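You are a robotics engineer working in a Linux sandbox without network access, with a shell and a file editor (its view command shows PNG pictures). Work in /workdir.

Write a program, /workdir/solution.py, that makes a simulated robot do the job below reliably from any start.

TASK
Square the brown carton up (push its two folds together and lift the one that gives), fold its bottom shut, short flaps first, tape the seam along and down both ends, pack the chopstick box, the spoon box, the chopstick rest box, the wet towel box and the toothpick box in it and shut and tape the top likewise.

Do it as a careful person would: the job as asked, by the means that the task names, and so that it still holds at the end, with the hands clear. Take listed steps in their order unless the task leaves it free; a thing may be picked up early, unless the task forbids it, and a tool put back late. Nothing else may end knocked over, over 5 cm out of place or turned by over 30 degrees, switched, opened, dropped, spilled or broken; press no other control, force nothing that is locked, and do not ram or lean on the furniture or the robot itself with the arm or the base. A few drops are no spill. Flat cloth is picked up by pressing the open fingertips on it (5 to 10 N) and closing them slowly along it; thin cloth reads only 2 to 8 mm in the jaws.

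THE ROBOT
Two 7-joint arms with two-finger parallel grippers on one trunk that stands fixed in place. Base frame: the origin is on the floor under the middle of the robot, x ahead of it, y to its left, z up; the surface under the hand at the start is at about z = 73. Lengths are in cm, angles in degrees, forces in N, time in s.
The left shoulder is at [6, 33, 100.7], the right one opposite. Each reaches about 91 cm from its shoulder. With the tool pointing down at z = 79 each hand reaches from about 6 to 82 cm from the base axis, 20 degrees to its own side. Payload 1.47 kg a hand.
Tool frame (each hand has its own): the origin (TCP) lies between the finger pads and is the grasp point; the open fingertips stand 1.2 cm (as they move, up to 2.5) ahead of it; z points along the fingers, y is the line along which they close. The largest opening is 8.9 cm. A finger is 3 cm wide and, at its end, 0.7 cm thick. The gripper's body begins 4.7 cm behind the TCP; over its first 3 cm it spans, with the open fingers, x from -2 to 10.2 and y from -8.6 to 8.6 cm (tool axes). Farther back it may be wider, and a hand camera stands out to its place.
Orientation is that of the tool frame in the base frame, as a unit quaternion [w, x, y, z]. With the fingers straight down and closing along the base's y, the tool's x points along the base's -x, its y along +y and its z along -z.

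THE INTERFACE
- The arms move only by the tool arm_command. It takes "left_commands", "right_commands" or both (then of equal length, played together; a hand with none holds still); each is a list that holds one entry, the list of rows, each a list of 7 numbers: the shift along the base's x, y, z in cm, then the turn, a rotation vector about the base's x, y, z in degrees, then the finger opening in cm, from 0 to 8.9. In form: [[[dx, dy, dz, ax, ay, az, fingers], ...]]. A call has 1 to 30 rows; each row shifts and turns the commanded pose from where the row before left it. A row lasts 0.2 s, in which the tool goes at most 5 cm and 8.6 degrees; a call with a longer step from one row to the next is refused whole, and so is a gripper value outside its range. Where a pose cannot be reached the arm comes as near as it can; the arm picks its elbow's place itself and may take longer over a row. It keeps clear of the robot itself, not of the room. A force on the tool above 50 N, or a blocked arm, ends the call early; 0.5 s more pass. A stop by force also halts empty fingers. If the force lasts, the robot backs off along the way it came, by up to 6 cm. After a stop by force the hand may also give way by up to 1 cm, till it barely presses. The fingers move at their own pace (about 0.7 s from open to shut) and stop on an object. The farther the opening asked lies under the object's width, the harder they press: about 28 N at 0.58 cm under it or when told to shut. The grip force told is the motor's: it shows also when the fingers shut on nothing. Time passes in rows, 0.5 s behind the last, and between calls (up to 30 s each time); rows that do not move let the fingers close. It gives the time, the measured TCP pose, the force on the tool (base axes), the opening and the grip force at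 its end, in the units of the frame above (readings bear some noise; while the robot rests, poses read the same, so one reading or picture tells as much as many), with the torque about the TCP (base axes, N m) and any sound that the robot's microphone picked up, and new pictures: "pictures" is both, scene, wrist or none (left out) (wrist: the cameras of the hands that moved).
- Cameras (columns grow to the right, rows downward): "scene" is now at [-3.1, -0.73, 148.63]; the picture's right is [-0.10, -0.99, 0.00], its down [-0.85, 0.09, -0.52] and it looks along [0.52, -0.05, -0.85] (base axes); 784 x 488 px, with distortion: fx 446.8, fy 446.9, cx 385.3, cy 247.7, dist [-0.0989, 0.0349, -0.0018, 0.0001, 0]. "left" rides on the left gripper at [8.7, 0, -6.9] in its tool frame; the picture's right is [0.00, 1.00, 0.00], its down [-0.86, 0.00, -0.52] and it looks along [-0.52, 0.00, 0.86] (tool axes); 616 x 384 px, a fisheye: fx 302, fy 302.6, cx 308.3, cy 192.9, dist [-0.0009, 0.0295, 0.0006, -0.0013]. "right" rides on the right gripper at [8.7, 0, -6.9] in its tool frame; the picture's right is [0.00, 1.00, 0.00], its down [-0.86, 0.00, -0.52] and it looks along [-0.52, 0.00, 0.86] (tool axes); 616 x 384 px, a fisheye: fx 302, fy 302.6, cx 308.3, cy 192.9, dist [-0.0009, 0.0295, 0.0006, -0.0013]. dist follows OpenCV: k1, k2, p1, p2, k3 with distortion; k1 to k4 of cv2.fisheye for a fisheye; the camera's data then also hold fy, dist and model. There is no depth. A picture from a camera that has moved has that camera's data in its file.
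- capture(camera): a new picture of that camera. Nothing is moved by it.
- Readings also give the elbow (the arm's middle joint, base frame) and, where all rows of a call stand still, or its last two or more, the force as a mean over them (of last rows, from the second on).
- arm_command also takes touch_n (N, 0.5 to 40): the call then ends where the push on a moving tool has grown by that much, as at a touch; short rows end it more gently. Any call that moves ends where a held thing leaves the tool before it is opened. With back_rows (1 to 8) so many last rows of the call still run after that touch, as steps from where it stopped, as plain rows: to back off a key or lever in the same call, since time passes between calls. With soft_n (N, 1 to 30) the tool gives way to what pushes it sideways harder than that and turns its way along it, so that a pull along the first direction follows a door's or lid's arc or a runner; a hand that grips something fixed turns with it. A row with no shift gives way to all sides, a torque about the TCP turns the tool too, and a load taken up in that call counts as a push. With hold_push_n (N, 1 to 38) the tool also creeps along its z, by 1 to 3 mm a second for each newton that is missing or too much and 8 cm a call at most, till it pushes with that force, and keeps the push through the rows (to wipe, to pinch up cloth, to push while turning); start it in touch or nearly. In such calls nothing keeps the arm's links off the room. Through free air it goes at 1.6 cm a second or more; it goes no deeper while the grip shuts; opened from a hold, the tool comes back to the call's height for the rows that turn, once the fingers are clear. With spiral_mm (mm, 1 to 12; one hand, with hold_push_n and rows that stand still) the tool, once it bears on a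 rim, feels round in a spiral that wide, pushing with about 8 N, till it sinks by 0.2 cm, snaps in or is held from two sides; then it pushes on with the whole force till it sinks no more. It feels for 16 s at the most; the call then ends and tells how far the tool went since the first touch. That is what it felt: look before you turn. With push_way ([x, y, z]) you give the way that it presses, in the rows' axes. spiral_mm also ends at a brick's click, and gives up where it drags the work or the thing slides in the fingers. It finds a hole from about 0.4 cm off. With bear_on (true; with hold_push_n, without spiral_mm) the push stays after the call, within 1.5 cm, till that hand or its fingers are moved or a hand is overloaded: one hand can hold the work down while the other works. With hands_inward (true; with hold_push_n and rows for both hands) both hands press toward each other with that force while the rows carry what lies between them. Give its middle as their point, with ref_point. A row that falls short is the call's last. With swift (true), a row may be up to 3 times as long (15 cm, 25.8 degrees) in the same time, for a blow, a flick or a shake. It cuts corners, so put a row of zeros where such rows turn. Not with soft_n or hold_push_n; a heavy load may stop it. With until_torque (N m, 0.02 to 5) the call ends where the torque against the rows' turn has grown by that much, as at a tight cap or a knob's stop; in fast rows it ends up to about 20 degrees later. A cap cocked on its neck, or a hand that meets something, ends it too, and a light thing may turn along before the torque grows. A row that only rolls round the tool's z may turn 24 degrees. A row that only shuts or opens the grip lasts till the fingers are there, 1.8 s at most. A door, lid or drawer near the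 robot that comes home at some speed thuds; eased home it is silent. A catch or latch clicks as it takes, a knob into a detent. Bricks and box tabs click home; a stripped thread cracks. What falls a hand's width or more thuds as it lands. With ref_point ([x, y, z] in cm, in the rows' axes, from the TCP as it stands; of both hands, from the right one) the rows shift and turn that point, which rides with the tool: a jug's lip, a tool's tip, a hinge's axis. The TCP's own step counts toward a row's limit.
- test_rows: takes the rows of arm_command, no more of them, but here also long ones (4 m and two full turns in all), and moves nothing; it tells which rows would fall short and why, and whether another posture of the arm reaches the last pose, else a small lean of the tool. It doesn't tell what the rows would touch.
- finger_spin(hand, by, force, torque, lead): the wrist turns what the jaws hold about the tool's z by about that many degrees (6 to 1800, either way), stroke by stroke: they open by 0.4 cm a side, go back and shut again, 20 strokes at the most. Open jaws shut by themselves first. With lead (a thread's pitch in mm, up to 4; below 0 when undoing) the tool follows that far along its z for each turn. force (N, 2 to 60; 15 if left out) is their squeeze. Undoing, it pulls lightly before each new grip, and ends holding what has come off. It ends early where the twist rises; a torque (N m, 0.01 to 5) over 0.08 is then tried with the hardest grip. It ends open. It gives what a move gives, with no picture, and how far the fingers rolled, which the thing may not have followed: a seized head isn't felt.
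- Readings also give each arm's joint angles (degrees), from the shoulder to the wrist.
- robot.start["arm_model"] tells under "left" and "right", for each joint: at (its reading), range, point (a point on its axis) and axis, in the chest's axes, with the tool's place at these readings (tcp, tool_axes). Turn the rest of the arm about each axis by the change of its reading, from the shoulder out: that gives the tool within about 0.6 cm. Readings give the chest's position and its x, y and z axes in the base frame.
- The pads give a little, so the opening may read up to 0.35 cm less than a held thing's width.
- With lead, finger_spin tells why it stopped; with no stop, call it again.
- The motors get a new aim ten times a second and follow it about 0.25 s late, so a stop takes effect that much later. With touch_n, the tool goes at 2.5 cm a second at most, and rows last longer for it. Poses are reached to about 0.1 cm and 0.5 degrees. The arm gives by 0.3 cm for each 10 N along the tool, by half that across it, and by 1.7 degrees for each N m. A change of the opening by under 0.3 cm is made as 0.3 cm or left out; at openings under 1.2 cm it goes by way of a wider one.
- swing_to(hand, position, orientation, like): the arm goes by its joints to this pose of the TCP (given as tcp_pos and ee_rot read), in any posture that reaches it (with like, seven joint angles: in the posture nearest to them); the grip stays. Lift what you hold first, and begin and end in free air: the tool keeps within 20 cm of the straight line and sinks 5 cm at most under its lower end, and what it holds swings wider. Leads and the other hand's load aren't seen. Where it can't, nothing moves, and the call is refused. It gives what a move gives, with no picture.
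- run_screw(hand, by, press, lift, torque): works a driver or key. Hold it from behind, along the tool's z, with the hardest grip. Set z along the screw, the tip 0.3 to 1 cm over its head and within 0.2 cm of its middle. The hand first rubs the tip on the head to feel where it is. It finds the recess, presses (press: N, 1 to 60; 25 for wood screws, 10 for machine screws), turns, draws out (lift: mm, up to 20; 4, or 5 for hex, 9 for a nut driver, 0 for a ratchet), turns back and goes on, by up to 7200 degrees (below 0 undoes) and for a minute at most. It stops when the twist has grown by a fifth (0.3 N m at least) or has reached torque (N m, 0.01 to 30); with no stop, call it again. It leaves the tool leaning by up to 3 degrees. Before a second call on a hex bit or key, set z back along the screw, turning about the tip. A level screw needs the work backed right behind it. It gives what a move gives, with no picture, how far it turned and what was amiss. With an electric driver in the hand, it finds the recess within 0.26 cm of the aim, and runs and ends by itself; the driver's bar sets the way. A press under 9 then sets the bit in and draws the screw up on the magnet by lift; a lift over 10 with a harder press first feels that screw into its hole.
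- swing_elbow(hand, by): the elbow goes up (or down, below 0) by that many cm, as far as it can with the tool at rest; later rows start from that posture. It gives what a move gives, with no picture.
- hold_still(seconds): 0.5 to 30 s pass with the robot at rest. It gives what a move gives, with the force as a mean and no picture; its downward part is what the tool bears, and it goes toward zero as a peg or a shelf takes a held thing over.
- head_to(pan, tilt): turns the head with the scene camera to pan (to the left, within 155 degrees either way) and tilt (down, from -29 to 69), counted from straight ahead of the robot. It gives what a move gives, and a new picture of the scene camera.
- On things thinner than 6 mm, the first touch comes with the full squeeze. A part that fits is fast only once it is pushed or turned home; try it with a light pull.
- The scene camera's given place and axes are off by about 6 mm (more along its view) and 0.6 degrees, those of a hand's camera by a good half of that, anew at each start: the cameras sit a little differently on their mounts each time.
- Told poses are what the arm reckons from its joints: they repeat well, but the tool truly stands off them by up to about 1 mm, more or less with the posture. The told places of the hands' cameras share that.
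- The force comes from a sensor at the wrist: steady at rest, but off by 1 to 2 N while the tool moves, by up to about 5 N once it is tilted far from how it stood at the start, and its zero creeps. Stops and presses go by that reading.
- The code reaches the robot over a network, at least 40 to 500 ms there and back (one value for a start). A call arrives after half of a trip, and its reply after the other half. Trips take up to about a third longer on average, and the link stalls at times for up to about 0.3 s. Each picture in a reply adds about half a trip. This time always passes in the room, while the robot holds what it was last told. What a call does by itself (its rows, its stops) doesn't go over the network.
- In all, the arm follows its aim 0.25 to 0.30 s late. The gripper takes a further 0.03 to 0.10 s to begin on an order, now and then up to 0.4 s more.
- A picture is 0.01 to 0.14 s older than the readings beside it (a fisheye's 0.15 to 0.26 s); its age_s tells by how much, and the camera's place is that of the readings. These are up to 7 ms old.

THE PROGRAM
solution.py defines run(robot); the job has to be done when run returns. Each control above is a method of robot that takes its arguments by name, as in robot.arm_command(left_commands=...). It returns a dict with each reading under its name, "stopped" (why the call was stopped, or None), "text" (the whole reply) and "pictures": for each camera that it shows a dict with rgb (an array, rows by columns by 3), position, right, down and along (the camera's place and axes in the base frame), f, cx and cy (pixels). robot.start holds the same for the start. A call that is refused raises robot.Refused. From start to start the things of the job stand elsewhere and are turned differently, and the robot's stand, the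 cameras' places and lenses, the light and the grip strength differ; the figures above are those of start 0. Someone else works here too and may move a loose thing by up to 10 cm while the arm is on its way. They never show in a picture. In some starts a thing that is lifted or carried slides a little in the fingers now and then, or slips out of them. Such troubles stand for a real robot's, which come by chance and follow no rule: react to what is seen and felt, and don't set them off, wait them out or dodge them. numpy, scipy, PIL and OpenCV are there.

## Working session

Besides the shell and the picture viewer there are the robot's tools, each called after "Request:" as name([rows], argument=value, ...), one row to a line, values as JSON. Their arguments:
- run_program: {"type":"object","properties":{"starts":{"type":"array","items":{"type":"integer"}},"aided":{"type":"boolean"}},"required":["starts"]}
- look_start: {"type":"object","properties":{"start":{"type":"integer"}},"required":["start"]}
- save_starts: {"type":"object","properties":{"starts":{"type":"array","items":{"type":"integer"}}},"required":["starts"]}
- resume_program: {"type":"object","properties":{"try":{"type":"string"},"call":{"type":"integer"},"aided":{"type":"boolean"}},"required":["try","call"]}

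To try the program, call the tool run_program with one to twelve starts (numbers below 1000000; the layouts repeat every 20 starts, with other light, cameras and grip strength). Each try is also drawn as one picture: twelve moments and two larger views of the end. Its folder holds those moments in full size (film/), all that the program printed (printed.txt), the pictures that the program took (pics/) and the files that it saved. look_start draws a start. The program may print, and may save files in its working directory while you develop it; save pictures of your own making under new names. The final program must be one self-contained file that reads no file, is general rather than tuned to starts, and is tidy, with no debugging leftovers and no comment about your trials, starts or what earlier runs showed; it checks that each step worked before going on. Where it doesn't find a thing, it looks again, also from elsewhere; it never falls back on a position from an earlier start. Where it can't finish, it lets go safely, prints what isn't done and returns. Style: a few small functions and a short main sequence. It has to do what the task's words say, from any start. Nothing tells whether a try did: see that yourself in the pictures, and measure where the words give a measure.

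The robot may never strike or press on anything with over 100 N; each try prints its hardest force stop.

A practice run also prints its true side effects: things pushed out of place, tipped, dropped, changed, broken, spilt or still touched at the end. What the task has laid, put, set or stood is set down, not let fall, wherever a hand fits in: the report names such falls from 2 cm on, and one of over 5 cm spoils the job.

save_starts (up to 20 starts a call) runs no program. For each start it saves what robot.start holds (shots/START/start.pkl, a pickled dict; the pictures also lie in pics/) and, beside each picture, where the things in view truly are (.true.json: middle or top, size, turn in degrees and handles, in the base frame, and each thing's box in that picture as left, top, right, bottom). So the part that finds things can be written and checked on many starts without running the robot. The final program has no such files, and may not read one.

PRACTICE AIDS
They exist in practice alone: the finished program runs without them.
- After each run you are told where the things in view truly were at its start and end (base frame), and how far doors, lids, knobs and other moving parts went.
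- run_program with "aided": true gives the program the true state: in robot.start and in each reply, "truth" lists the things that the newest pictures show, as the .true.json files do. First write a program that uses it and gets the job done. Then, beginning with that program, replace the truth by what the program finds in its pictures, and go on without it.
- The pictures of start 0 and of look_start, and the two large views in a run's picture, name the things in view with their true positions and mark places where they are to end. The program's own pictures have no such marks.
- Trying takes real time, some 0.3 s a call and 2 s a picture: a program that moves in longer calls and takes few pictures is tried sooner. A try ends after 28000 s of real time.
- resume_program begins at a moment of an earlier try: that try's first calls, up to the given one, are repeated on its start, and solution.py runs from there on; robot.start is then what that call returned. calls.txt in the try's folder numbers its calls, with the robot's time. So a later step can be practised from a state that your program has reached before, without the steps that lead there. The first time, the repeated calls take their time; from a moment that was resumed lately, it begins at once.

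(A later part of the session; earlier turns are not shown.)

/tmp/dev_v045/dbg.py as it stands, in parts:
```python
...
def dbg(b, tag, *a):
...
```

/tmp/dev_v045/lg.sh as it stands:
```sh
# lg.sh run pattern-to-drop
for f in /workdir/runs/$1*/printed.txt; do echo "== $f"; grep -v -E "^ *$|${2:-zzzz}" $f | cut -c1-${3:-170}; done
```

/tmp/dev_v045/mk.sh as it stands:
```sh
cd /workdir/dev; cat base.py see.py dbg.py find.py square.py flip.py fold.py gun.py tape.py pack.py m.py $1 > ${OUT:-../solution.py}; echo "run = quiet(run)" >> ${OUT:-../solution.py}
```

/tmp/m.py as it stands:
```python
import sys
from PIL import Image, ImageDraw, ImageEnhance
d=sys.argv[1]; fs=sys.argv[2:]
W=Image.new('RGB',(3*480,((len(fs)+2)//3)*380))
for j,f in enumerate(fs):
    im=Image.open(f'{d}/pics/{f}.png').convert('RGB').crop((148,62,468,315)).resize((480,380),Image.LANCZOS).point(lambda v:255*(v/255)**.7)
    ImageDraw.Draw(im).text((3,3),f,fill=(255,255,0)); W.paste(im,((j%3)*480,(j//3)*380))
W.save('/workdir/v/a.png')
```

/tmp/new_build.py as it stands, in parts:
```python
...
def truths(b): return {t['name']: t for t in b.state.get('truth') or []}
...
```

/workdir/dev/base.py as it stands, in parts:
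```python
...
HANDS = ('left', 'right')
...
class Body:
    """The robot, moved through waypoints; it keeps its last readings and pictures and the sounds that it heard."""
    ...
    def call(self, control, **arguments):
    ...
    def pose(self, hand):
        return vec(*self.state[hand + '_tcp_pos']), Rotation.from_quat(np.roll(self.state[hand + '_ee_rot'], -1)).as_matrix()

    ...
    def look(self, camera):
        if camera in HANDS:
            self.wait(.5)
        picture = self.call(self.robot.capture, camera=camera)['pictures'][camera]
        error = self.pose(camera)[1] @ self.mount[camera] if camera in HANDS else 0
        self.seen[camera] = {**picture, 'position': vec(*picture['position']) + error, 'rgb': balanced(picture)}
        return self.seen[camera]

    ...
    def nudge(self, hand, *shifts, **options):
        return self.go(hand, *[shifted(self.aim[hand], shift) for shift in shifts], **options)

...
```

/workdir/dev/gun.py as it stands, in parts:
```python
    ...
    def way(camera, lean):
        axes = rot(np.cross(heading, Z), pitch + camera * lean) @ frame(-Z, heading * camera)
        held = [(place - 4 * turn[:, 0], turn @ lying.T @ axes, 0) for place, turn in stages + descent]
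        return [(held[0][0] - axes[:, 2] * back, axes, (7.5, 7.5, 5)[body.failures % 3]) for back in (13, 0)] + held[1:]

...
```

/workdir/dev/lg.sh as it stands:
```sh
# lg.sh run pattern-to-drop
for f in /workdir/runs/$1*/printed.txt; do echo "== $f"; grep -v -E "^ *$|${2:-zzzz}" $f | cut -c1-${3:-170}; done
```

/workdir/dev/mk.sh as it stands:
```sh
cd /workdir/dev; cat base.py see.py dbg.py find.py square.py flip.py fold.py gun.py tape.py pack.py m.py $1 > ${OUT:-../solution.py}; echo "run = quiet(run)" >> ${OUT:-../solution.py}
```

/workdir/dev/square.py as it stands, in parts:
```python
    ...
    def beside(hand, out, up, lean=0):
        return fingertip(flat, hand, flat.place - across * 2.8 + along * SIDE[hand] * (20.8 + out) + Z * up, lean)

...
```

```bash
cd /workdir; cat > dev/x_t.py <<'E'


def run(robot):
    b = Body(robot); b.aim = {h: (*b.pose(h), 0) for h in HANDS}
    b.call(robot.capture, camera='scene'); dbg(b, 'start'); print({n: (t.get('centre'), t.get('yaw')) for n, t in truths(b).items() if n in ('brown carton', 'red tape gun', 'brown carton back wall', 'teal prep board')})
    b.look('right')
    for k in range(8):
        b.nudge('right', -Z * .3); dbg(b, 'down')
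    b.look('right'); b.nudge('right', Z * 2.4)
    try: print(b.nudge('right', -Z * 2.6, step=.3, touch_n=6))
    except Trouble as t: print(t)
    dbg(b, 'end')
E
sh dev/mk.sh x_t.py
```

```text
(no output)
```

Request:
resume_program(try="048_start110", call=27, aided=true)

```text
start 110: the program ran to its end; ended at 75 s after 15 calls; force stops 0; side effects: ware board is still touched; picture: runs/054_start110/film.png
truly, at the start (base frame, cm): brown carton middle [44.3, 5.6, 74.0], turned -91.0 degrees; chopstick box middle [40.9, -50.4, 75.2], turned -6.0 degrees; brown carton inside top [39.9, 5.6, 82.6], turned -91.0 degrees; spoon box middle [30.3, 33.4, 75.6], turned 89.0 degrees; chopstick rest box middle [39.3, 31.6, 75.3], turned -91.0 degrees; wet towel box middle [48.9, 32.6, 75.6], turned -92.0 degrees; toothpick box middle [59.2, 33.8, 75.4], turned -118.0 degrees; brown carton back wall middle [44.1, -11.4, 75.0], turned to 178.0 degrees (shut 90.0, open 0.0); brown carton back top flap middle [53.4, -11.6, 75.0], turned to 0.0 degrees (shut 90.0, open 0.0); brown carton back bottom flap middle [34.7, -11.3, 75.0], turned to 0.0 degrees (shut 90.0, open 0.0); teal prep board middle [44.7, -4.0, 73.4], turned -91.0 degrees; red tape gun middle [44.1, -33.4, 76.7], turned -1.0 degrees; brown carton front top flap middle [53.7, 5.4, 74.0], turned to 0.0 degrees (shut 90.0, open 0.0); brown carton left wall middle [44.4, 9.1, 74.7], turned to 2.0 degrees (shut 90.0, open 0.0); brown carton front bottom flap middle [34.9, 5.7, 74.0], turned to 0.0 degrees (shut 90.0, open 0.0); brown carton left top flap middle [53.4, 8.9, 74.7], turned to 0.0 degrees (shut 90.0, open 0.0)
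truly, at the end (base frame, cm): brown carton middle [44.3, 5.6, 74.0], turned -91.0 degrees; chopstick box middle [40.9, -50.4, 75.2], turned -6.0 degrees; brown carton inside top [39.9, 5.6, 82.6], turned -91.0 degrees; spoon box middle [30.3, 33.4, 75.6], turned 89.0 degrees; chopstick rest box middle [39.3, 31.6, 75.3], turned -91.0 degrees; wet towel box middle [48.9, 32.6, 75.6], turned -92.0 degrees; toothpick box middle [59.2, 33.8, 75.4], turned -118.0 degrees; red tape gun middle [44.1, -33.4, 76.7], turned -1.0 degrees; brown carton left wall middle [44.4, 9.1, 74.7], turned to 2.0 degrees (shut 90.0, open 0.0); brown carton right wall middle [44.0, -15.0, 74.3], turned to 2.0 degrees (shut 90.0, open 0.0); brown carton left bottom flap middle [35.4, 9.2, 74.7], turned to 0.0 degrees (shut 90.0, open 0.0); brown carton back wall middle [44.1, -11.4, 75.0], turned to 178.0 degrees (shut 90.0, open 0.0); brown carton front bottom flap middle [34.9, 5.7, 74.0], turned to 0.0 degrees (shut 90.0, open 0.0); brown carton left top flap middle [53.4, 8.9, 74.7], turned to 0.0 degrees (shut 90.0, open 0.0); brown carton back bottom flap middle [34.7, -11.3, 75.0], turned to 0.0 degrees (shut 90.0, open 0.0); brown carton right top flap middle [53.0, -15.1, 74.3], turned to -0.0 degrees (shut 90.0, open 0.0)
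truly, parts that move: brown carton back wall turns from 90 (shut) to 0 (open) degrees: 178 at the start, 178 to 178 on the way, 178 at the end; brown carton back top flap turns from 90 (shut) to 0 (open) degrees: 0 at the start, 0 to 0 on the way, 0 at the end; brown carton back bottom flap turns from 90 (shut) to 0 (open) degrees: 0 at the start, 0 to 0 on the way, 0 at the end; brown carton front top flap turns from 90 (shut) to 0 (open) degrees: 0 at the start, 0 to 0 on the way, 0 at the end; brown carton left wall turns from 90 (shut) to 0 (open) degrees: 2 at the start, 2 to 2 on the way, 2 at the end; brown carton front bottom flap turns from 90 (shut) to 0 (open) degrees: 0 at the start, 0 to 0 on the way, 0 at the end; brown carton left top flap turns from 90 (shut) to 0 (open) degrees: 0 at the start, 0 to 0 on the way, 0 at the end; brown carton left bottom flap turns from 90 (shut) to 0 (open) degrees: 0 at the start, 0 to 0 on the way, 0 at the end
```

```bash
cd /workdir; sh dev/lg.sh 054_start110 'swing' 250 | tail -20; grep -h 'board' runs/04[25]_start*/printed.txt | awk '{print $3, ($3=="left")? $0 : $0}' | sed -E 's/^left.*board left l(\[[^]]*\]F\[[^]]*\]).*/L \1/; s/^right.* r(\[[^]]*\]F\[[^]]*\]).*/R \1/' | head -24 | paste - - - -
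```

```text
== /workdir/runs/054_start110/printed.txt
   57 start l[41.7 19.2 76.5]F[0 0 0]w0.0 r[ 41.2 -25.6  78.2]F[0 0 0]w0.0
{'brown carton': ([44.3, 5.6, 74.0], -91.0), 'red tape gun': ([44.1, -33.4, 76.7], -1.0), 'brown carton back wall': ([44.1, -11.4, 75.0], None)}
   60 down l[41.7 19.2 76.5]F[0 0 0]w0.0 r[ 41.2 -25.6  77.8]F[0 0 0]w0.0
   62 down l[41.7 19.2 76.5]F[0 0 0]w0.0 r[ 41.2 -25.6  77.6]F[0 0 0]w0.0
   63 down l[41.7 19.2 76.5]F[0 0 0]w0.0 r[ 41.2 -25.6  77.2]F[0 0 0]w0.0
   64 down l[41.7 19.2 76.5]F[0 0 0]w0.0 r[ 41.2 -25.6  76.9]F[0 0 0]w0.0
   65 down l[41.7 19.2 76.5]F[0 0 0]w0.0 r[ 41.2 -25.6  76.6]F[0 0 0]w0.0
   66 down l[41.7 19.2 76.5]F[0 0 0]w0.0 r[ 41.2 -25.6  76.4]F[0 0 0]w0.0
   68 down l[41.7 19.2 76.5]F[0 0 0]w0.0 r[ 41.2 -25.6  76.3]F[-2  0  6]w0.0
   69 down l[41.7 19.2 76.5]F[0 0 0]w0.0 r[ 41.2 -25.6  76.2]F[-6 -1 13]w0.0
True
   75 end l[41.7 19.2 76.5]F[0 0 0]w0.0 r[ 41.2 -25.6  76.3]F[0 0 0]w0.0
L [45.6 19.2 76.3]F[0 0 0]	R [ 46.8 -25.8  76.2]F[0 0 1]	L [41.1 27.6 76.2]F[0 0 1]	R [ 42.3 -17.2  76.2]F[0 0 0]
L [40.5 24.3 76.2]F[0 0 1]	R [ 40.7 -20.6  76.2]F[-1  0  2]	L [62.5 24.3 76.2]F[0 0 0]	R [ 62.6 -20.5  76.3]F[ 0 -1  1]
L [40.5 18.  76.2]F[0 0 0]	R [ 41.8 -27.   76.2]F[-1  0  0]	L [45.8 19.  76.3]F[0 0 1]	R [ 46.7 -25.7  76.2]F[0 0 0]
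L [46.6 34.8 76.2]F[0 0 0]	R [ 46.7 -10.1  76.3]F[0 0 0]	L [41.7 17.4 76.3]F[0 0 0]	R [ 42.2 -27.2  76.2]F[0 0 1]
L [34.6 26.1 76.2]F[0 0 1]	R [ 35.1 -18.6  76.2]F[ 1 -1  0]	L [37.2 23.1 76.2]F[0 0 0]	R [ 36.5 -21.7  76.2]F[0 0 2]
L [37.  31.  76.2]F[0 0 0]	R [ 37.7 -14.   76.3]F[0 0 1]	L [61.5 27.4 76.2]F[0 0 0]	R [ 61.6 -17.4  76.3]F[0 0 1]
```

```bash
cd /workdir; grep -H ' bare ' runs/0[34]*_start*/printed.txt | awk '$NF>3' | sed -E 's/runs.//; s/.printed.txt: */ /; s/ bare / /' | cut -c1-60 | paste - - - | column -t -s$'\t'; echo; grep -H -B1 'STOP.*left the tool' runs/04[0-7]_start*/printed.txt | grep -A1 -E ' (grip|slide|roll|corner|press right) ' | grep -E 'STOP' | grep -v 'row 3 (left' | sed -E 's/runs.//; s/.printed.txt: */ /' | cut -c1-55 | paste - - | column -t -s$'\t' | grep -v ' [89][0-9] STOP' | head -40
```

```text
bash: column: command not found
bash: column: command not found
```

```bash
cd /workdir; grep -H ' bare ' runs/0[34]*_start*/printed.txt | awk '$NF>3' | sed -E 's/runs.//; s/.printed.txt: */ /; s/ bare / /; s/_start/-/' | cut -c1-40 | paste - - - -; echo; for f in runs/04[025]_start*/printed.txt; do awk -v f=${f:5:11} '/ (grip|slide|roll|corner|gun down|set down) /{last=$1" "$2; t=$1} /^(pack|seal): .*left the tool/{print f, last, "->", prev} {prev=$1" "$5" "$6" "$7}' $f; done | paste - -
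```

```text
035-0 657 chopstick rest box 13.0	035-0 699 chopstick rest box 15.0	035-0 740 chopstick rest box 11.0	035-0 781 chopstick rest box 12.0
035-0 827 chopstick rest box 13.0	035-0 873 chopstick rest box 11.0	035-2 629 chopstick rest box 12.0	035-26 712 chopstick rest box 15.0
035-28 538 spoon box 4.0	035-28 549 spoon box 11.0	035-37 657 chopstick rest box 21.0	035-37 721 wet towel box 4.0
035-38 647 chopstick rest box 6.0	035-39 629 chopstick rest box 10.0	036-0 675 chopstick rest box 4.0	036-21 756 chopstick rest box 9.0
036-7 596 spoon box 4.0	036-7 666 chopstick rest box 8.0	040-46 639 chopstick rest box 27.0	040-52 724 chopstick rest box 8.0
040-54 681 chopstick rest box 4.0	040-55 657 chopstick rest box 31.0	040-57 625 chopstick rest box 11.0	040-59 651 chopstick rest box 7.0
042-43 672 chopstick rest box 5.0	042-60 639 chopstick rest box 5.0	042-60 711 chopstick rest box 6.0	042-60 767 chopstick rest box 6.0
042-60 832 chopstick rest box 6.0	042-60 895 chopstick rest box 4.0	042-60 968 chopstick rest box 5.0	042-60 1037 chopstick rest box 7.0
042-62 663 chopstick rest box 6.0	042-62 730 chopstick rest box 8.0	042-63 634 chopstick rest box 7.0	042-66 736 chopstick rest box 21.0
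042-68 640 chopstick rest box 6.0	042-69 655 chopstick rest box 9.0	042-71 627 chopstick rest box 8.0	042-78 762 chopstick rest box 8.0
044-60 21 chopstick rest box 4.0	044-78 31 chopstick rest box 6.0	045-45 693 chopstick rest box 7.0	045-70 711 chopstick rest box 7.0
045-72 630 chopstick rest box 12.0	045-74 648 chopstick rest box 4.0	045-75 644 chopstick rest box 5.0	045-76 621 chopstick rest box 11.0
045-77 674 chopstick rest box 15.0	045-77 744 wet towel box 50.0	045-80 683 chopstick rest box 9.0	045-85 628 spoon box 6.0
045-85 698 chopstick rest box 9.0	045-85 765 chopstick rest box 12.0		

040_start43 307 slide -> 319 row 30 (right	040_start52 560 grip -> 562 row 4 (right
040_start54 694 grip -> 700 row 14 (left	042_start61 627 grip -> 629 row 4 (right
042_start61 883 grip -> 889 row 15 (left	042_start63 981 roll -> 1000 row 4 (right
045_start80 816 grip -> 821 row 16 (left	045_start85 718 grip -> 721 row 6 (left
045_start85 854 grip -> 859 row 13 (left	045_start85 960 grip -> 965 row 10 (left
```

```bash
cd /workdir; ls dev; wc -l dev/*.py; cat dev/mk.sh dev/fin.sh
```

```text
base.py
base_old.py
cam.py
caps.py
dbg.py
dry.py
dry2.py
dry3.py
dry4.py
e1.py
e2.py
e3.py
ev.py
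fin.sh
final_048.py
find.py
flip.py
fold.py
gun.py
k1.py
kin.py
lg.sh
lk.py
m.py
mk.sh
mont.py
pack.py
regress.py
s1.py
s2.py
see.py
see_old.py
show.py
square.py
t1.py
t2.py
tape.py
tri.sh
truth.py
v034
v035
v036
v037
v039
v040
v045
v047
vt.py
x_drop.py
x_from.py
x_push.py
x_room.py
x_sag.py
x_sq.py
x_t.py
   273 dev/base.py
   174 dev/base_old.py
    39 dev/cam.py
    18 dev/caps.py
    66 dev/dbg.py
    76 dev/dry.py
    16 dev/dry2.py
    23 dev/dry3.py
    28 dev/dry4.py
    29 dev/e1.py
    14 dev/e2.py
    25 dev/e3.py
    24 dev/ev.py
  1177 dev/final_048.py
   111 dev/find.py
    39 dev/flip.py
    68 dev/fold.py
   129 dev/gun.py
    31 dev/k1.py
    42 dev/kin.py
    23 dev/lk.py
    64 dev/m.py
    13 dev/mont.py
   150 dev/pack.py
    20 dev/regress.py
    30 dev/s1.py
    51 dev/s2.py
   194 dev/see.py
    83 dev/see_old.py
    20 dev/show.py
    94 dev/square.py
    28 dev/t1.py
    17 dev/t2.py
   118 dev/tape.py
     8 dev/truth.py
    28 dev/vt.py
    45 dev/x_drop.py
     9 dev/x_from.py
    13 dev/x_push.py
    16 dev/x_room.py
    19 dev/x_sag.py
     7 dev/x_sq.py
    12 dev/x_t.py
  3464 total
cd /workdir/dev; cat base.py see.py dbg.py find.py square.py flip.py fold.py gun.py tape.py pack.py m.py $1 > ${OUT:-../solution.py}; echo "run = quiet(run)" >> ${OUT:-../solution.py}
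cd /workdir/dev; cat base.py see.py find.py square.py flip.py fold.py gun.py tape.py pack.py m.py | grep -v '^ *dbg(' > ${OUT:-../solution.py}
```

```bash
cd /workdir; cat dev/pack.py
```

```text
# Packing

class Passage:
    """The waypoints by which a hand brings a box into its slot in the open carton."""

    def __init__(self, hand, box, slot, pose):
        self.hand, self.slot, self.pose = hand, slot, pose
        length, self.width, self.height = size(box)
        self.hold, self.aside = .7 if length > 20 else self.height - 1.8, min(0, 5 - abs(slot.along))
        self.turn, middle, low = 90 if slot.along <= 0 else -90, -slot.along / 2, 8 if length > 10 else 10
        stages = [(26, 1.2, 25), (20, 1.2, 25), (12, .1, 25)] if length > 20 else [(22, middle), (low + 1, middle)]
        self.entry = [self.inside(*stage) for stage in stages] + [self.inside(low)]

    def holding(self, underside, axes, opening):
        return tips(underside + Z * self.hold, axes, self.width, x=self.aside)[:2] + (opening,)

    def grip(self, spot, up, opening=0):
        """So far above the box where it lies; the hand leans if that is very near or far."""
        outward = (spot.place - SHOULDER[self.hand]) * [1, 1, 0]
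        lean = np.interp(np.linalg.norm(outward), [17, 25, 68, 84], [-14, 0, 0, 38])
        axes = rot(np.cross(outward, Z), lean) @ frame(-Z, rot(Z, spot.yaw)[:, 0])
        return self.holding(spot.place - unit(outward) * lean * max(0, up - 6) / 20 + Z * up, axes, opening)

    def inside(self, up, shift=0, pitch=0, opening=0):
        """So far above the board in the slot, shifted along it."""
        place = self.pose.place + rot(Z, self.pose.yaw) @ vec(self.slot.across, self.slot.along + shift, up)
        return self.holding(place, rot(Z, self.pose.yaw + self.turn) @ frame(-Z, X) @ rot(Y, pitch), opening)

    def pusher(self, across, up):
        """The shut fingers beside the box, leaning away from the nearer wall."""
        place = self.pose.place + rot(Z, self.pose.yaw) @ vec(across, self.slot.along, self.slot.floor + up)
        return tips(place, rot(Z, self.pose.yaw) @ frame(X * across - Z * 15, Y * self.turn), 0, x=self.aside)

    def carry(self, spot):
        above, heading = self.grip(spot, 23), rot(Z, (spot.yaw + self.pose.yaw + self.turn) / 2)
        return [self.grip(spot, 6), above, ((above[0] + self.entry[0][0]) / 2, heading @ frame(-Z, X), 0), self.entry[0]]

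    def whole(self, spot):
        return [viewpoints(self.hand, spot)[0], self.grip(spot, 0), *self.carry(spot), self.inside(self.slot.floor)]


def straddle(body, hand, grip, width):
    """Lower the jaws round a box; where they meet a neighbour, spread them and try narrower. Tell whether they got down."""
    place, axes, _ = grip
    for spare, aside in ((1.8, 0), (1, 0), (.8, .4), (.8, -.4), (1, 0)):
        down = place + axes[:, 1] * aside, axes, width + spare
        body.go(hand, *[shifted(down, Z * (body.aim[hand][0][2] + .5 - place[2]))] * 3)
        dbg(body, 'straddle', spare, aside)
        if not body.go(hand, down, step=.6, touch_n=4):
            return True
        body.grip(hand, width + 3.6)
    return False


def make_room(body, hand, spot, pose):
    """Push a box lengthwise away from its neighbours, if possible toward the free place beside the carton."""
    along, axes = rot(Z, spot.yaw)[:, 0], body.aim[hand][1]
    for way in sorted((along, -along), key=lambda way: way @ (spot.place - pose.place - Y * 26 * SIDE[hand])):
        behind = tips(spot.place - way * (size(spot.thing)[0] / 2 + 2.5) + Z * 1.2, axes, 0)
        body.nudge(hand, Z * 5)
        if not body.go(hand, *[shifted(behind, Z * 5)] * 3, behind, step=.6, touch_n=4):
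            body.nudge(hand, way * 7, step=.6, touch_n=10)
            dbg(body, 'room')
            return


def reach_for(body, way, spot):
    """Bring the open jaws round a box, from the side that suits the arm and keeps its camera off the carton; return its pose."""
    def cost(spot):
        camera = np.abs(spot.place + rot(Z, spot.yaw)[:, 0] * 10 - way.pose.place)
        return body.plan(way.hand, way.whole(spot))[0] + 50 * (camera[0] < 13 and camera[1] < 16)

    spot = min(spot, spot._replace(yaw=spot.yaw % 360 - 180), key=cost)
    body.prepare(way.hand, way.whole(spot))
    spot = approach(body, way.hand, spot, lambda spot: [way.grip(spot, up, way.width + 1.8) for up in (16, 5.5)])
    if not straddle(body, way.hand, way.grip(spot, 0), way.width):
        make_room(body, way.hand, spot, way.pose)
        raise Trouble(f'something was in the way of the {spot.thing.name}')
    return spot


def lower(body, way):
    """Lower the held box till it rests, at the lowest place nearby if it catches; tell how far above its floor that is."""
    hand, slot, top = way.hand, way.slot, way.entry[-1][0][2]

    def settle(*waypoints):
        body.go(hand, *waypoints, step=.5, turn=3, touch_n=4, holding=True)
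        dbg(body, 'set down', body.aim[hand][0][2] - way.inside(slot.floor)[0][2])
        return body.aim[hand][0][2] - way.inside(slot.floor)[0][2]

    def retry(offset):
        body.nudge(hand, Z * (top - body.aim[hand][0][2]), step=1, holding=True)
        return settle(*[shifted(waypoint, rot(Z, way.pose.yaw) @ (*offset, 0)) for waypoint in (way.entry[-1], way.inside(-.5))])

    excess = {(0, 0): settle(*way.entry[1:], way.inside(-.5))}
    if excess[0, 0] < 2 or body.aim[hand][0][2] > top + .3:
        return excess[0, 0]
    for offset in ((0, -1.2), (0, 1.2), (-1 - slot.across, 0), (1 - slot.across, 0)):
        excess[offset] = retry(offset)
        if excess[offset] < 2:
            return excess[offset]
    return retry(min(excess, key=excess.get))


def push_aside(body, way):
    """Push the box that has just been set down to its long wall, by its upper edge so as to stay clear of its neighbour."""
    behind, end = way.slot.across - way.slot.wall * (1.5 + way.width / 2), way.slot.wall * (8 - way.width)
    places = [(behind, 1.5)] * 3 + [(behind, -.8), (end, -.8), (0, 1)]
    body.go(way.hand, *[way.pusher(across, way.height + up) for across, up in places], step=.7)
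    dbg(body, 'pushed')


def stow(body, way, spot):
    """Set a box down lengthwise in the carton, or back where it was if it does not go in; tell whether it did."""
    hand, slot, spot = way.hand, way.slot, reach_for(body, way, spot)
    try:
        require(way.height - .6 < body.grip(hand, 0) < way.width + .6, f'the {spot.thing.name} is not in the jaws')
        dbg(body, 'grip')
        body.go(hand, way.grip(spot, 4), step=1, holding=True)
        body.go(hand, *way.carry(spot), step=3, holding=True)
        dbg(body, 'box', spot.thing.name, hand)
        excess = lower(body, way)
        if excess > min(4.6, 9.8 - way.height - slot.floor):
            out = [waypoint for waypoint in way.entry[::-1] if waypoint[0][2] > body.aim[hand][0][2]]
            body.go(hand, *out, *way.carry(spot)[::-1], step=3, holding=True)
            body.go(hand, way.grip(spot, -1), step=.5, touch_n=4)
            return False
    finally:
        body.grip(hand, way.width + .7)
    body.nudge(hand, Z * 3.4, step=1)
    if slot.wall and excess < 1.5:
        push_aside(body, way)
    body.go(hand, way.inside(23, -slot.along / 2, opening=body.aim[hand][2]))
    dbg(body, 'box', spot.thing.name, hand)
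    body.retire(hand)
    return True


def pack(body, box, slots, guess, board, areas):
    """Bring a box into one of two slots, unless it has slipped in; areas notes how much of its colour showed inside each time."""
    pose = measure(body, guess)
    areas.append(showing(body.seen['right'], box.colour, pose._replace(thing=carton(16, 5, 23))).sum())
    dbg(body, 'area', box.name, areas)
    if areas[-1] < areas[0] + 10:
        spot = find(body, board._replace(thing=box), .5, HANDS, span=(24, 58), turns=range(-90, 90, 6))
        if not stow(body, Passage('left' if spot.place[1] > pose.place[1] else 'right', box, slots[0], pose), spot):
            slots.reverse()
            raise Trouble(f'the {box.name} does not go in')
```

```bash
cd /workdir; cat dev/square.py; cat dev/m.py
```

```text
# Squaring the carton

def fingertip(flat, hand, point, lean=0):
    """Waypoint that brings a shut hand's tip to a point, the hand leaning outward along the carton."""
    across, along = rot(Z, flat.yaw)[:, :2].T
    return tips(point + Z * .7 * sin(lean), frame(-Z * cos(lean) - SIDE[hand] * along * sin(lean), across), 0)


def feel_folds(body, flat):
    """Stand a fingertip on the board against each of the flat carton's folds; tell where the two tips are."""
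    across, along = rot(Z, flat.yaw)[:, :2].T

    def beside(hand, out, up, lean=0):
        return fingertip(flat, hand, flat.place - across * 2.8 + along * SIDE[hand] * (20.8 + out) + Z * up, lean)

    for h in HANDS:
        body.prepare(h, [beside(h, -3, 10), beside(h, 2, 0), beside(h, -13, 12, 20)])
    body.move({h: [beside(h, -3, 10), beside(h, -3, 5)] for h in HANDS})
    require(not moved(body, flat), 'the carton has been moved')
    require(not body.move({h: [beside(h, -3, 2.2)] for h in HANDS}, touch_n=6), 'something lies on the carton')
    body.move({h: [beside(h, 2.8, 2.2), beside(h, 1.6, 1.8)] for h in HANDS}, step=1)
    for h in HANDS:
        for _ in range(3):
            if body.pose(h)[0][2] - reach(0) > BOARD + .5:
                body.go(h, beside(h, 1.6, -.8), step=.3, touch_n=6)
                dbg(body, 'board', h)
        require(abs(body.pose(h)[0][2] - reach(0) - BOARD) < .5, 'there is no room beside the fold')
        body.nudge(h, Z * .2)
    require(body.nudge('right', along * 3.5, step=.25, touch_n=5), 'there is no carton between the fingers')
    left, right = [body.pose(h)[0] - Z * reach(0) for h in HANDS]
    dbg(body, 'gap', (left - right) @ along)
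    require(abs((left - right) @ along - 43) < .8, 'the fingers are not on the folds')
    return left, right


def lift_fold(body, flat, left, right):
    """Push the folds together and lift the right one, which gives, until the carton stays agape."""
    along, give = rot(Z, flat.yaw)[:, 1], 0

    def lift(angle, loaded=1):
        load, lean = loaded * np.interp(angle, [12, 22, 40], [give, .7 * give, .25]), np.interp(angle, [15, 35], [0, 20])
        depth = np.interp(angle, [15, 45], [0, 1])
        point = right + along * (17 * (1 - cos(angle)) + load + (depth + 1) * sin(lean)) + Z * (17 * sin(angle) - .6 - depth)
        return fingertip(flat, 'left', left - along * load), fingertip(flat, 'right', point, lean)

    for _ in range(4):
        squeeze = (body.force('left') - body.force('right')) @ along / 2
        if squeeze < 27:
            give += (30 - squeeze) / 22
            body.both([lift(2)], step=.4)
    body.both([lift(a) for a in (*np.arange(2.7, 9, .7), 10, 12, 14, 17, 20, 24)], step=.9)
    body.both([lift(a) for a in range(28, 65, 4)], step=.9)
    dbg(body, 'angles')
    body.both([lift(a, 0) for a in range(55, 10, -10)], step=2)


def overbend(body, flat, left):
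    """Take the raised fold in the open jaws, lead it well past upright and hold it there, so that it springs back square."""
    across, along = rot(Z, flat.yaw)[:, :2].T

    def stop(angle):
        return fingertip(flat, 'left', left - along * np.interp(angle, [45, 70], [0, 6]), np.interp(angle, [50, 80], [0, 25]))

    def fork(angle, press=0):
        load, slide = np.interp(angle, [15, 40, 80, 90], [.5, .7, .3, 0]), np.interp(angle, [45, 70], [0, 6])
        fold = left - along * (24.7 + .8 * sin(angle) + 17 * cos(angle) + slide - load) + Z * (17 * sin(angle) - .8 - press)
        fold += along * (.62 if angle < 70 else 1.3 * cos(angle) / sin(angle))
        return tips(fold, frame(along * sin(20) - Z * cos(20), across), 5, y=2.5)

    behind = shifted(fork(15), -along * 2)
    body.go('right', shifted(body.aim['right'], Z * 8 - along * .5), shifted(behind, Z * 8), behind, step=3)
    body.both([(stop(a), fork(a)) for a in range(15, 85, 5)], step=1)
    body.go('right', fork(82, .8), step=.3)
    press = .8 + body.press('right', -Z, 10, most=1)
    body.nudge('left', along * 6 + Z * 14, along * 18 + Z * 22, step=3)
    body.go('right', *[fork(a, press - np.interp(a, [90, 120], [0, .3])) for a in (*range(85, 135, 5), 133, 135, 137, 138)], step=1)
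    dbg(body, 'held')
    body.wait(12)
    body.go('right', *[fork(a) for a in (130, 120, 110, 100, 94, 89)], step=1.5)
    body.nudge('right', Z * 1.5 - along, Z * 6 - along * 3, step=1.5)


def square(body, board):
    """Open the flat carton into a tube that lies on a long wall."""
    flat = measure(body, board._replace(thing=FLAT))
    left, right = feel_folds(body, flat)
    lift_fold(body, flat, left, right)
    overbend(body, flat, left)
    body.retire(*HANDS)
    dbg(body, 'angles')
    picture = body.look('scene')
    require(match(picture, board._replace(thing=TUBE))[1] > match(picture, flat)[1] - .2, 'the carton has sprung back flat')


# The job

# Where each box is set down (along the carton, across it and above the board) and the long wall it is then pushed to, if any.
Slot = namedtuple('Slot', 'along across floor wall', defaults=[.8, 0])
SLOTS = [Slot(0, .2, wall=1), Slot(4.2, -.9, wall=-1), Slot(-5.2, 0), Slot(-4.6, 0, floor=3.8), Slot(6.8, .4)]
TRIES = 8


def attempt(body, step, *args):
    """Run a step, each of which begins by looking, until it has worked."""
    for failures in range(TRIES):
        body.failures = failures
        try:
            return step(body, *args)
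        except Trouble as trouble:
            print(f'{step.__name__}: {trouble}')
            dbg(body, 'angles')
            with suppress(Trouble):
                body.let_go()
    raise Trouble(f'{step.__name__} failed {TRIES} times')


def look_round(body):
    """Find the board and the gun's own place."""
    body.retire(*HANDS)
    board = find(body, Pose(vec(50, 0, BOARD), 0, MAT), span=(25, 25))
    home = find_gun(body, board, board)[1]
    with suppress(Trouble):
        home = calibrate(body, home)
    body.retire('right')
    return board, home


def steps(board, home):
    """The steps of the job, each with its name and arguments."""
    def at(shape):
        place = np.clip(vec(53, 0, BOARD), board.place - [7, 6, 0], board.place + [7.5, 5, 0])
        return Pose(place, 1.1 * place[1], shape)

    return [('squaring the carton', square, board),
            ('standing it bottom up', flip, Pose(board.place + Y * 4, 0, TUBE), at(STANDING)),
            ('folding the bottom', fold, at(STANDING), HALF_SHUT),
            ('taping the bottom', seal, at(HALF_SHUT), board, home, []),
            ('laying it on its side', flip, at(HALF_SHUT), at(LYING)),
            ('standing it upright', flip, at(LYING), at(HALF_SHUT)),
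            *[(f'packing the {box.name}', pack, box, [slot, slot._replace(along=-slot.along)], at(HALF_SHUT), board, [])
              for box, slot in zip(BOXES, SLOTS)],
            ('folding the top', fold, at(HALF_SHUT), SHUT),
            ('taping the top and putting the gun back', seal, at(SHUT), board, home, [])]


def run(robot):
    body, todo = Body(robot), [('the whole job',)]
    try:
        todo = steps(*attempt(body, look_round))
        while todo:
            attempt(body, *todo[0][1:])
            todo.pop(0)
        dbg(body, 'angles')
        print('The carton is packed and taped.')
    except Trouble as trouble:
        print(f'Stopped, as {trouble}. Not done:', ', '.join(step[0] for step in todo))
```

```bash
cd /workdir/dev; mkdir -p v048b; cp base.py see.py dbg.py find.py square.py flip.py fold.py gun.py tape.py pack.py m.py v048b/
python3 - <<'E'
import re
s=open('square.py').read()
s=s.replace("beside(h, 1.6, -.8), step=.3, touch_n=6","beside(h, 1.6, -.8), step=.2, touch_n=6")
open('square.py','w').write(s)
s=open('pack.py').read()
s=s.replace("        if excess > min(4.6, 9.8 - way.height - slot.floor):","        if not .3 - slot.floor < excess < min(4.6, 9.8 - way.height - slot.floor):")
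open('pack.py','w').write(s)
E
grep -h "set down" ../runs/04[25]*/printed.txt | awk '{print $0}' | head -20; ls ../runs | tail -8
```

```text
  573 set down -0.01 r[54.2  0.1 77.7]F[ 0  0 -2]w4.2
  634 set down 0.63 l[52.2  4.3 79.3]F[ 0  1 -2]w5.0
  706 set down -0.04 l[53.1 -5.  78.1]F[ 0  1 -1]w4.5
  762 set down -0.1 l[53.2 -4.5 81.6]F[0 1 0]w4.9
  814 set down -0.14 l[53.4  5.2 78.2]F[0 1 1]w4.1
  591 set down 11.35 r[55.6 -0.8 89. ]F[-1  0 -2]w4.2
  670 set down 11.07 r[55.2 -0.3 88.8]F[-1  0 -3]w4.2
  743 set down 11.18 r[55.6 -1.2 88.9]F[-1  0 -2]w4.2
  824 set down 11.15 r[55.6 -0.8 88.8]F[-1  0 -2]w4.2
  901 set down 11.38 r[55.8 -0.5 89.1]F[-1  0 -2]w4.2
  984 set down 11.3 r[55.7 -1.1 89. ]F[-1  0 -2]w4.2
 1062 set down 11.23 r[55.6 -0.8 88.9]F[-1  0 -2]w4.2
 1142 set down 11.19 r[55.7 -0.5 88.9]F[ 0  0 -2]w4.2
  548 set down -0.03 r[53.8 -0.1 77.6]F[ 0  1 -2]w4.2
  605 set down -0.01 l[51.9  4.1 78.6]F[ 0 -1 -2]w5.0
  698 set down 0.04 r[60.5  0.3 77.7]F[-1 -1 -2]w4.2
  766 set down -0.11 l[58.6  4.1 78.6]F[ 0  1 -1]w5.0
  832 set down 0.07 l[59.6 -4.7 78.2]F[0 1 1]w4.5
  954 set down 0.37 l[59.6 -4.3 82. ]F[0 0 0]w4.9
 1015 set down 0.59 l[59.9  5.1 79. ]F[-1  1  1]w4.1
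048_start110
048_start118
049_start107
050_start107
051_start107
052_start107
053_start107
054_start110
```

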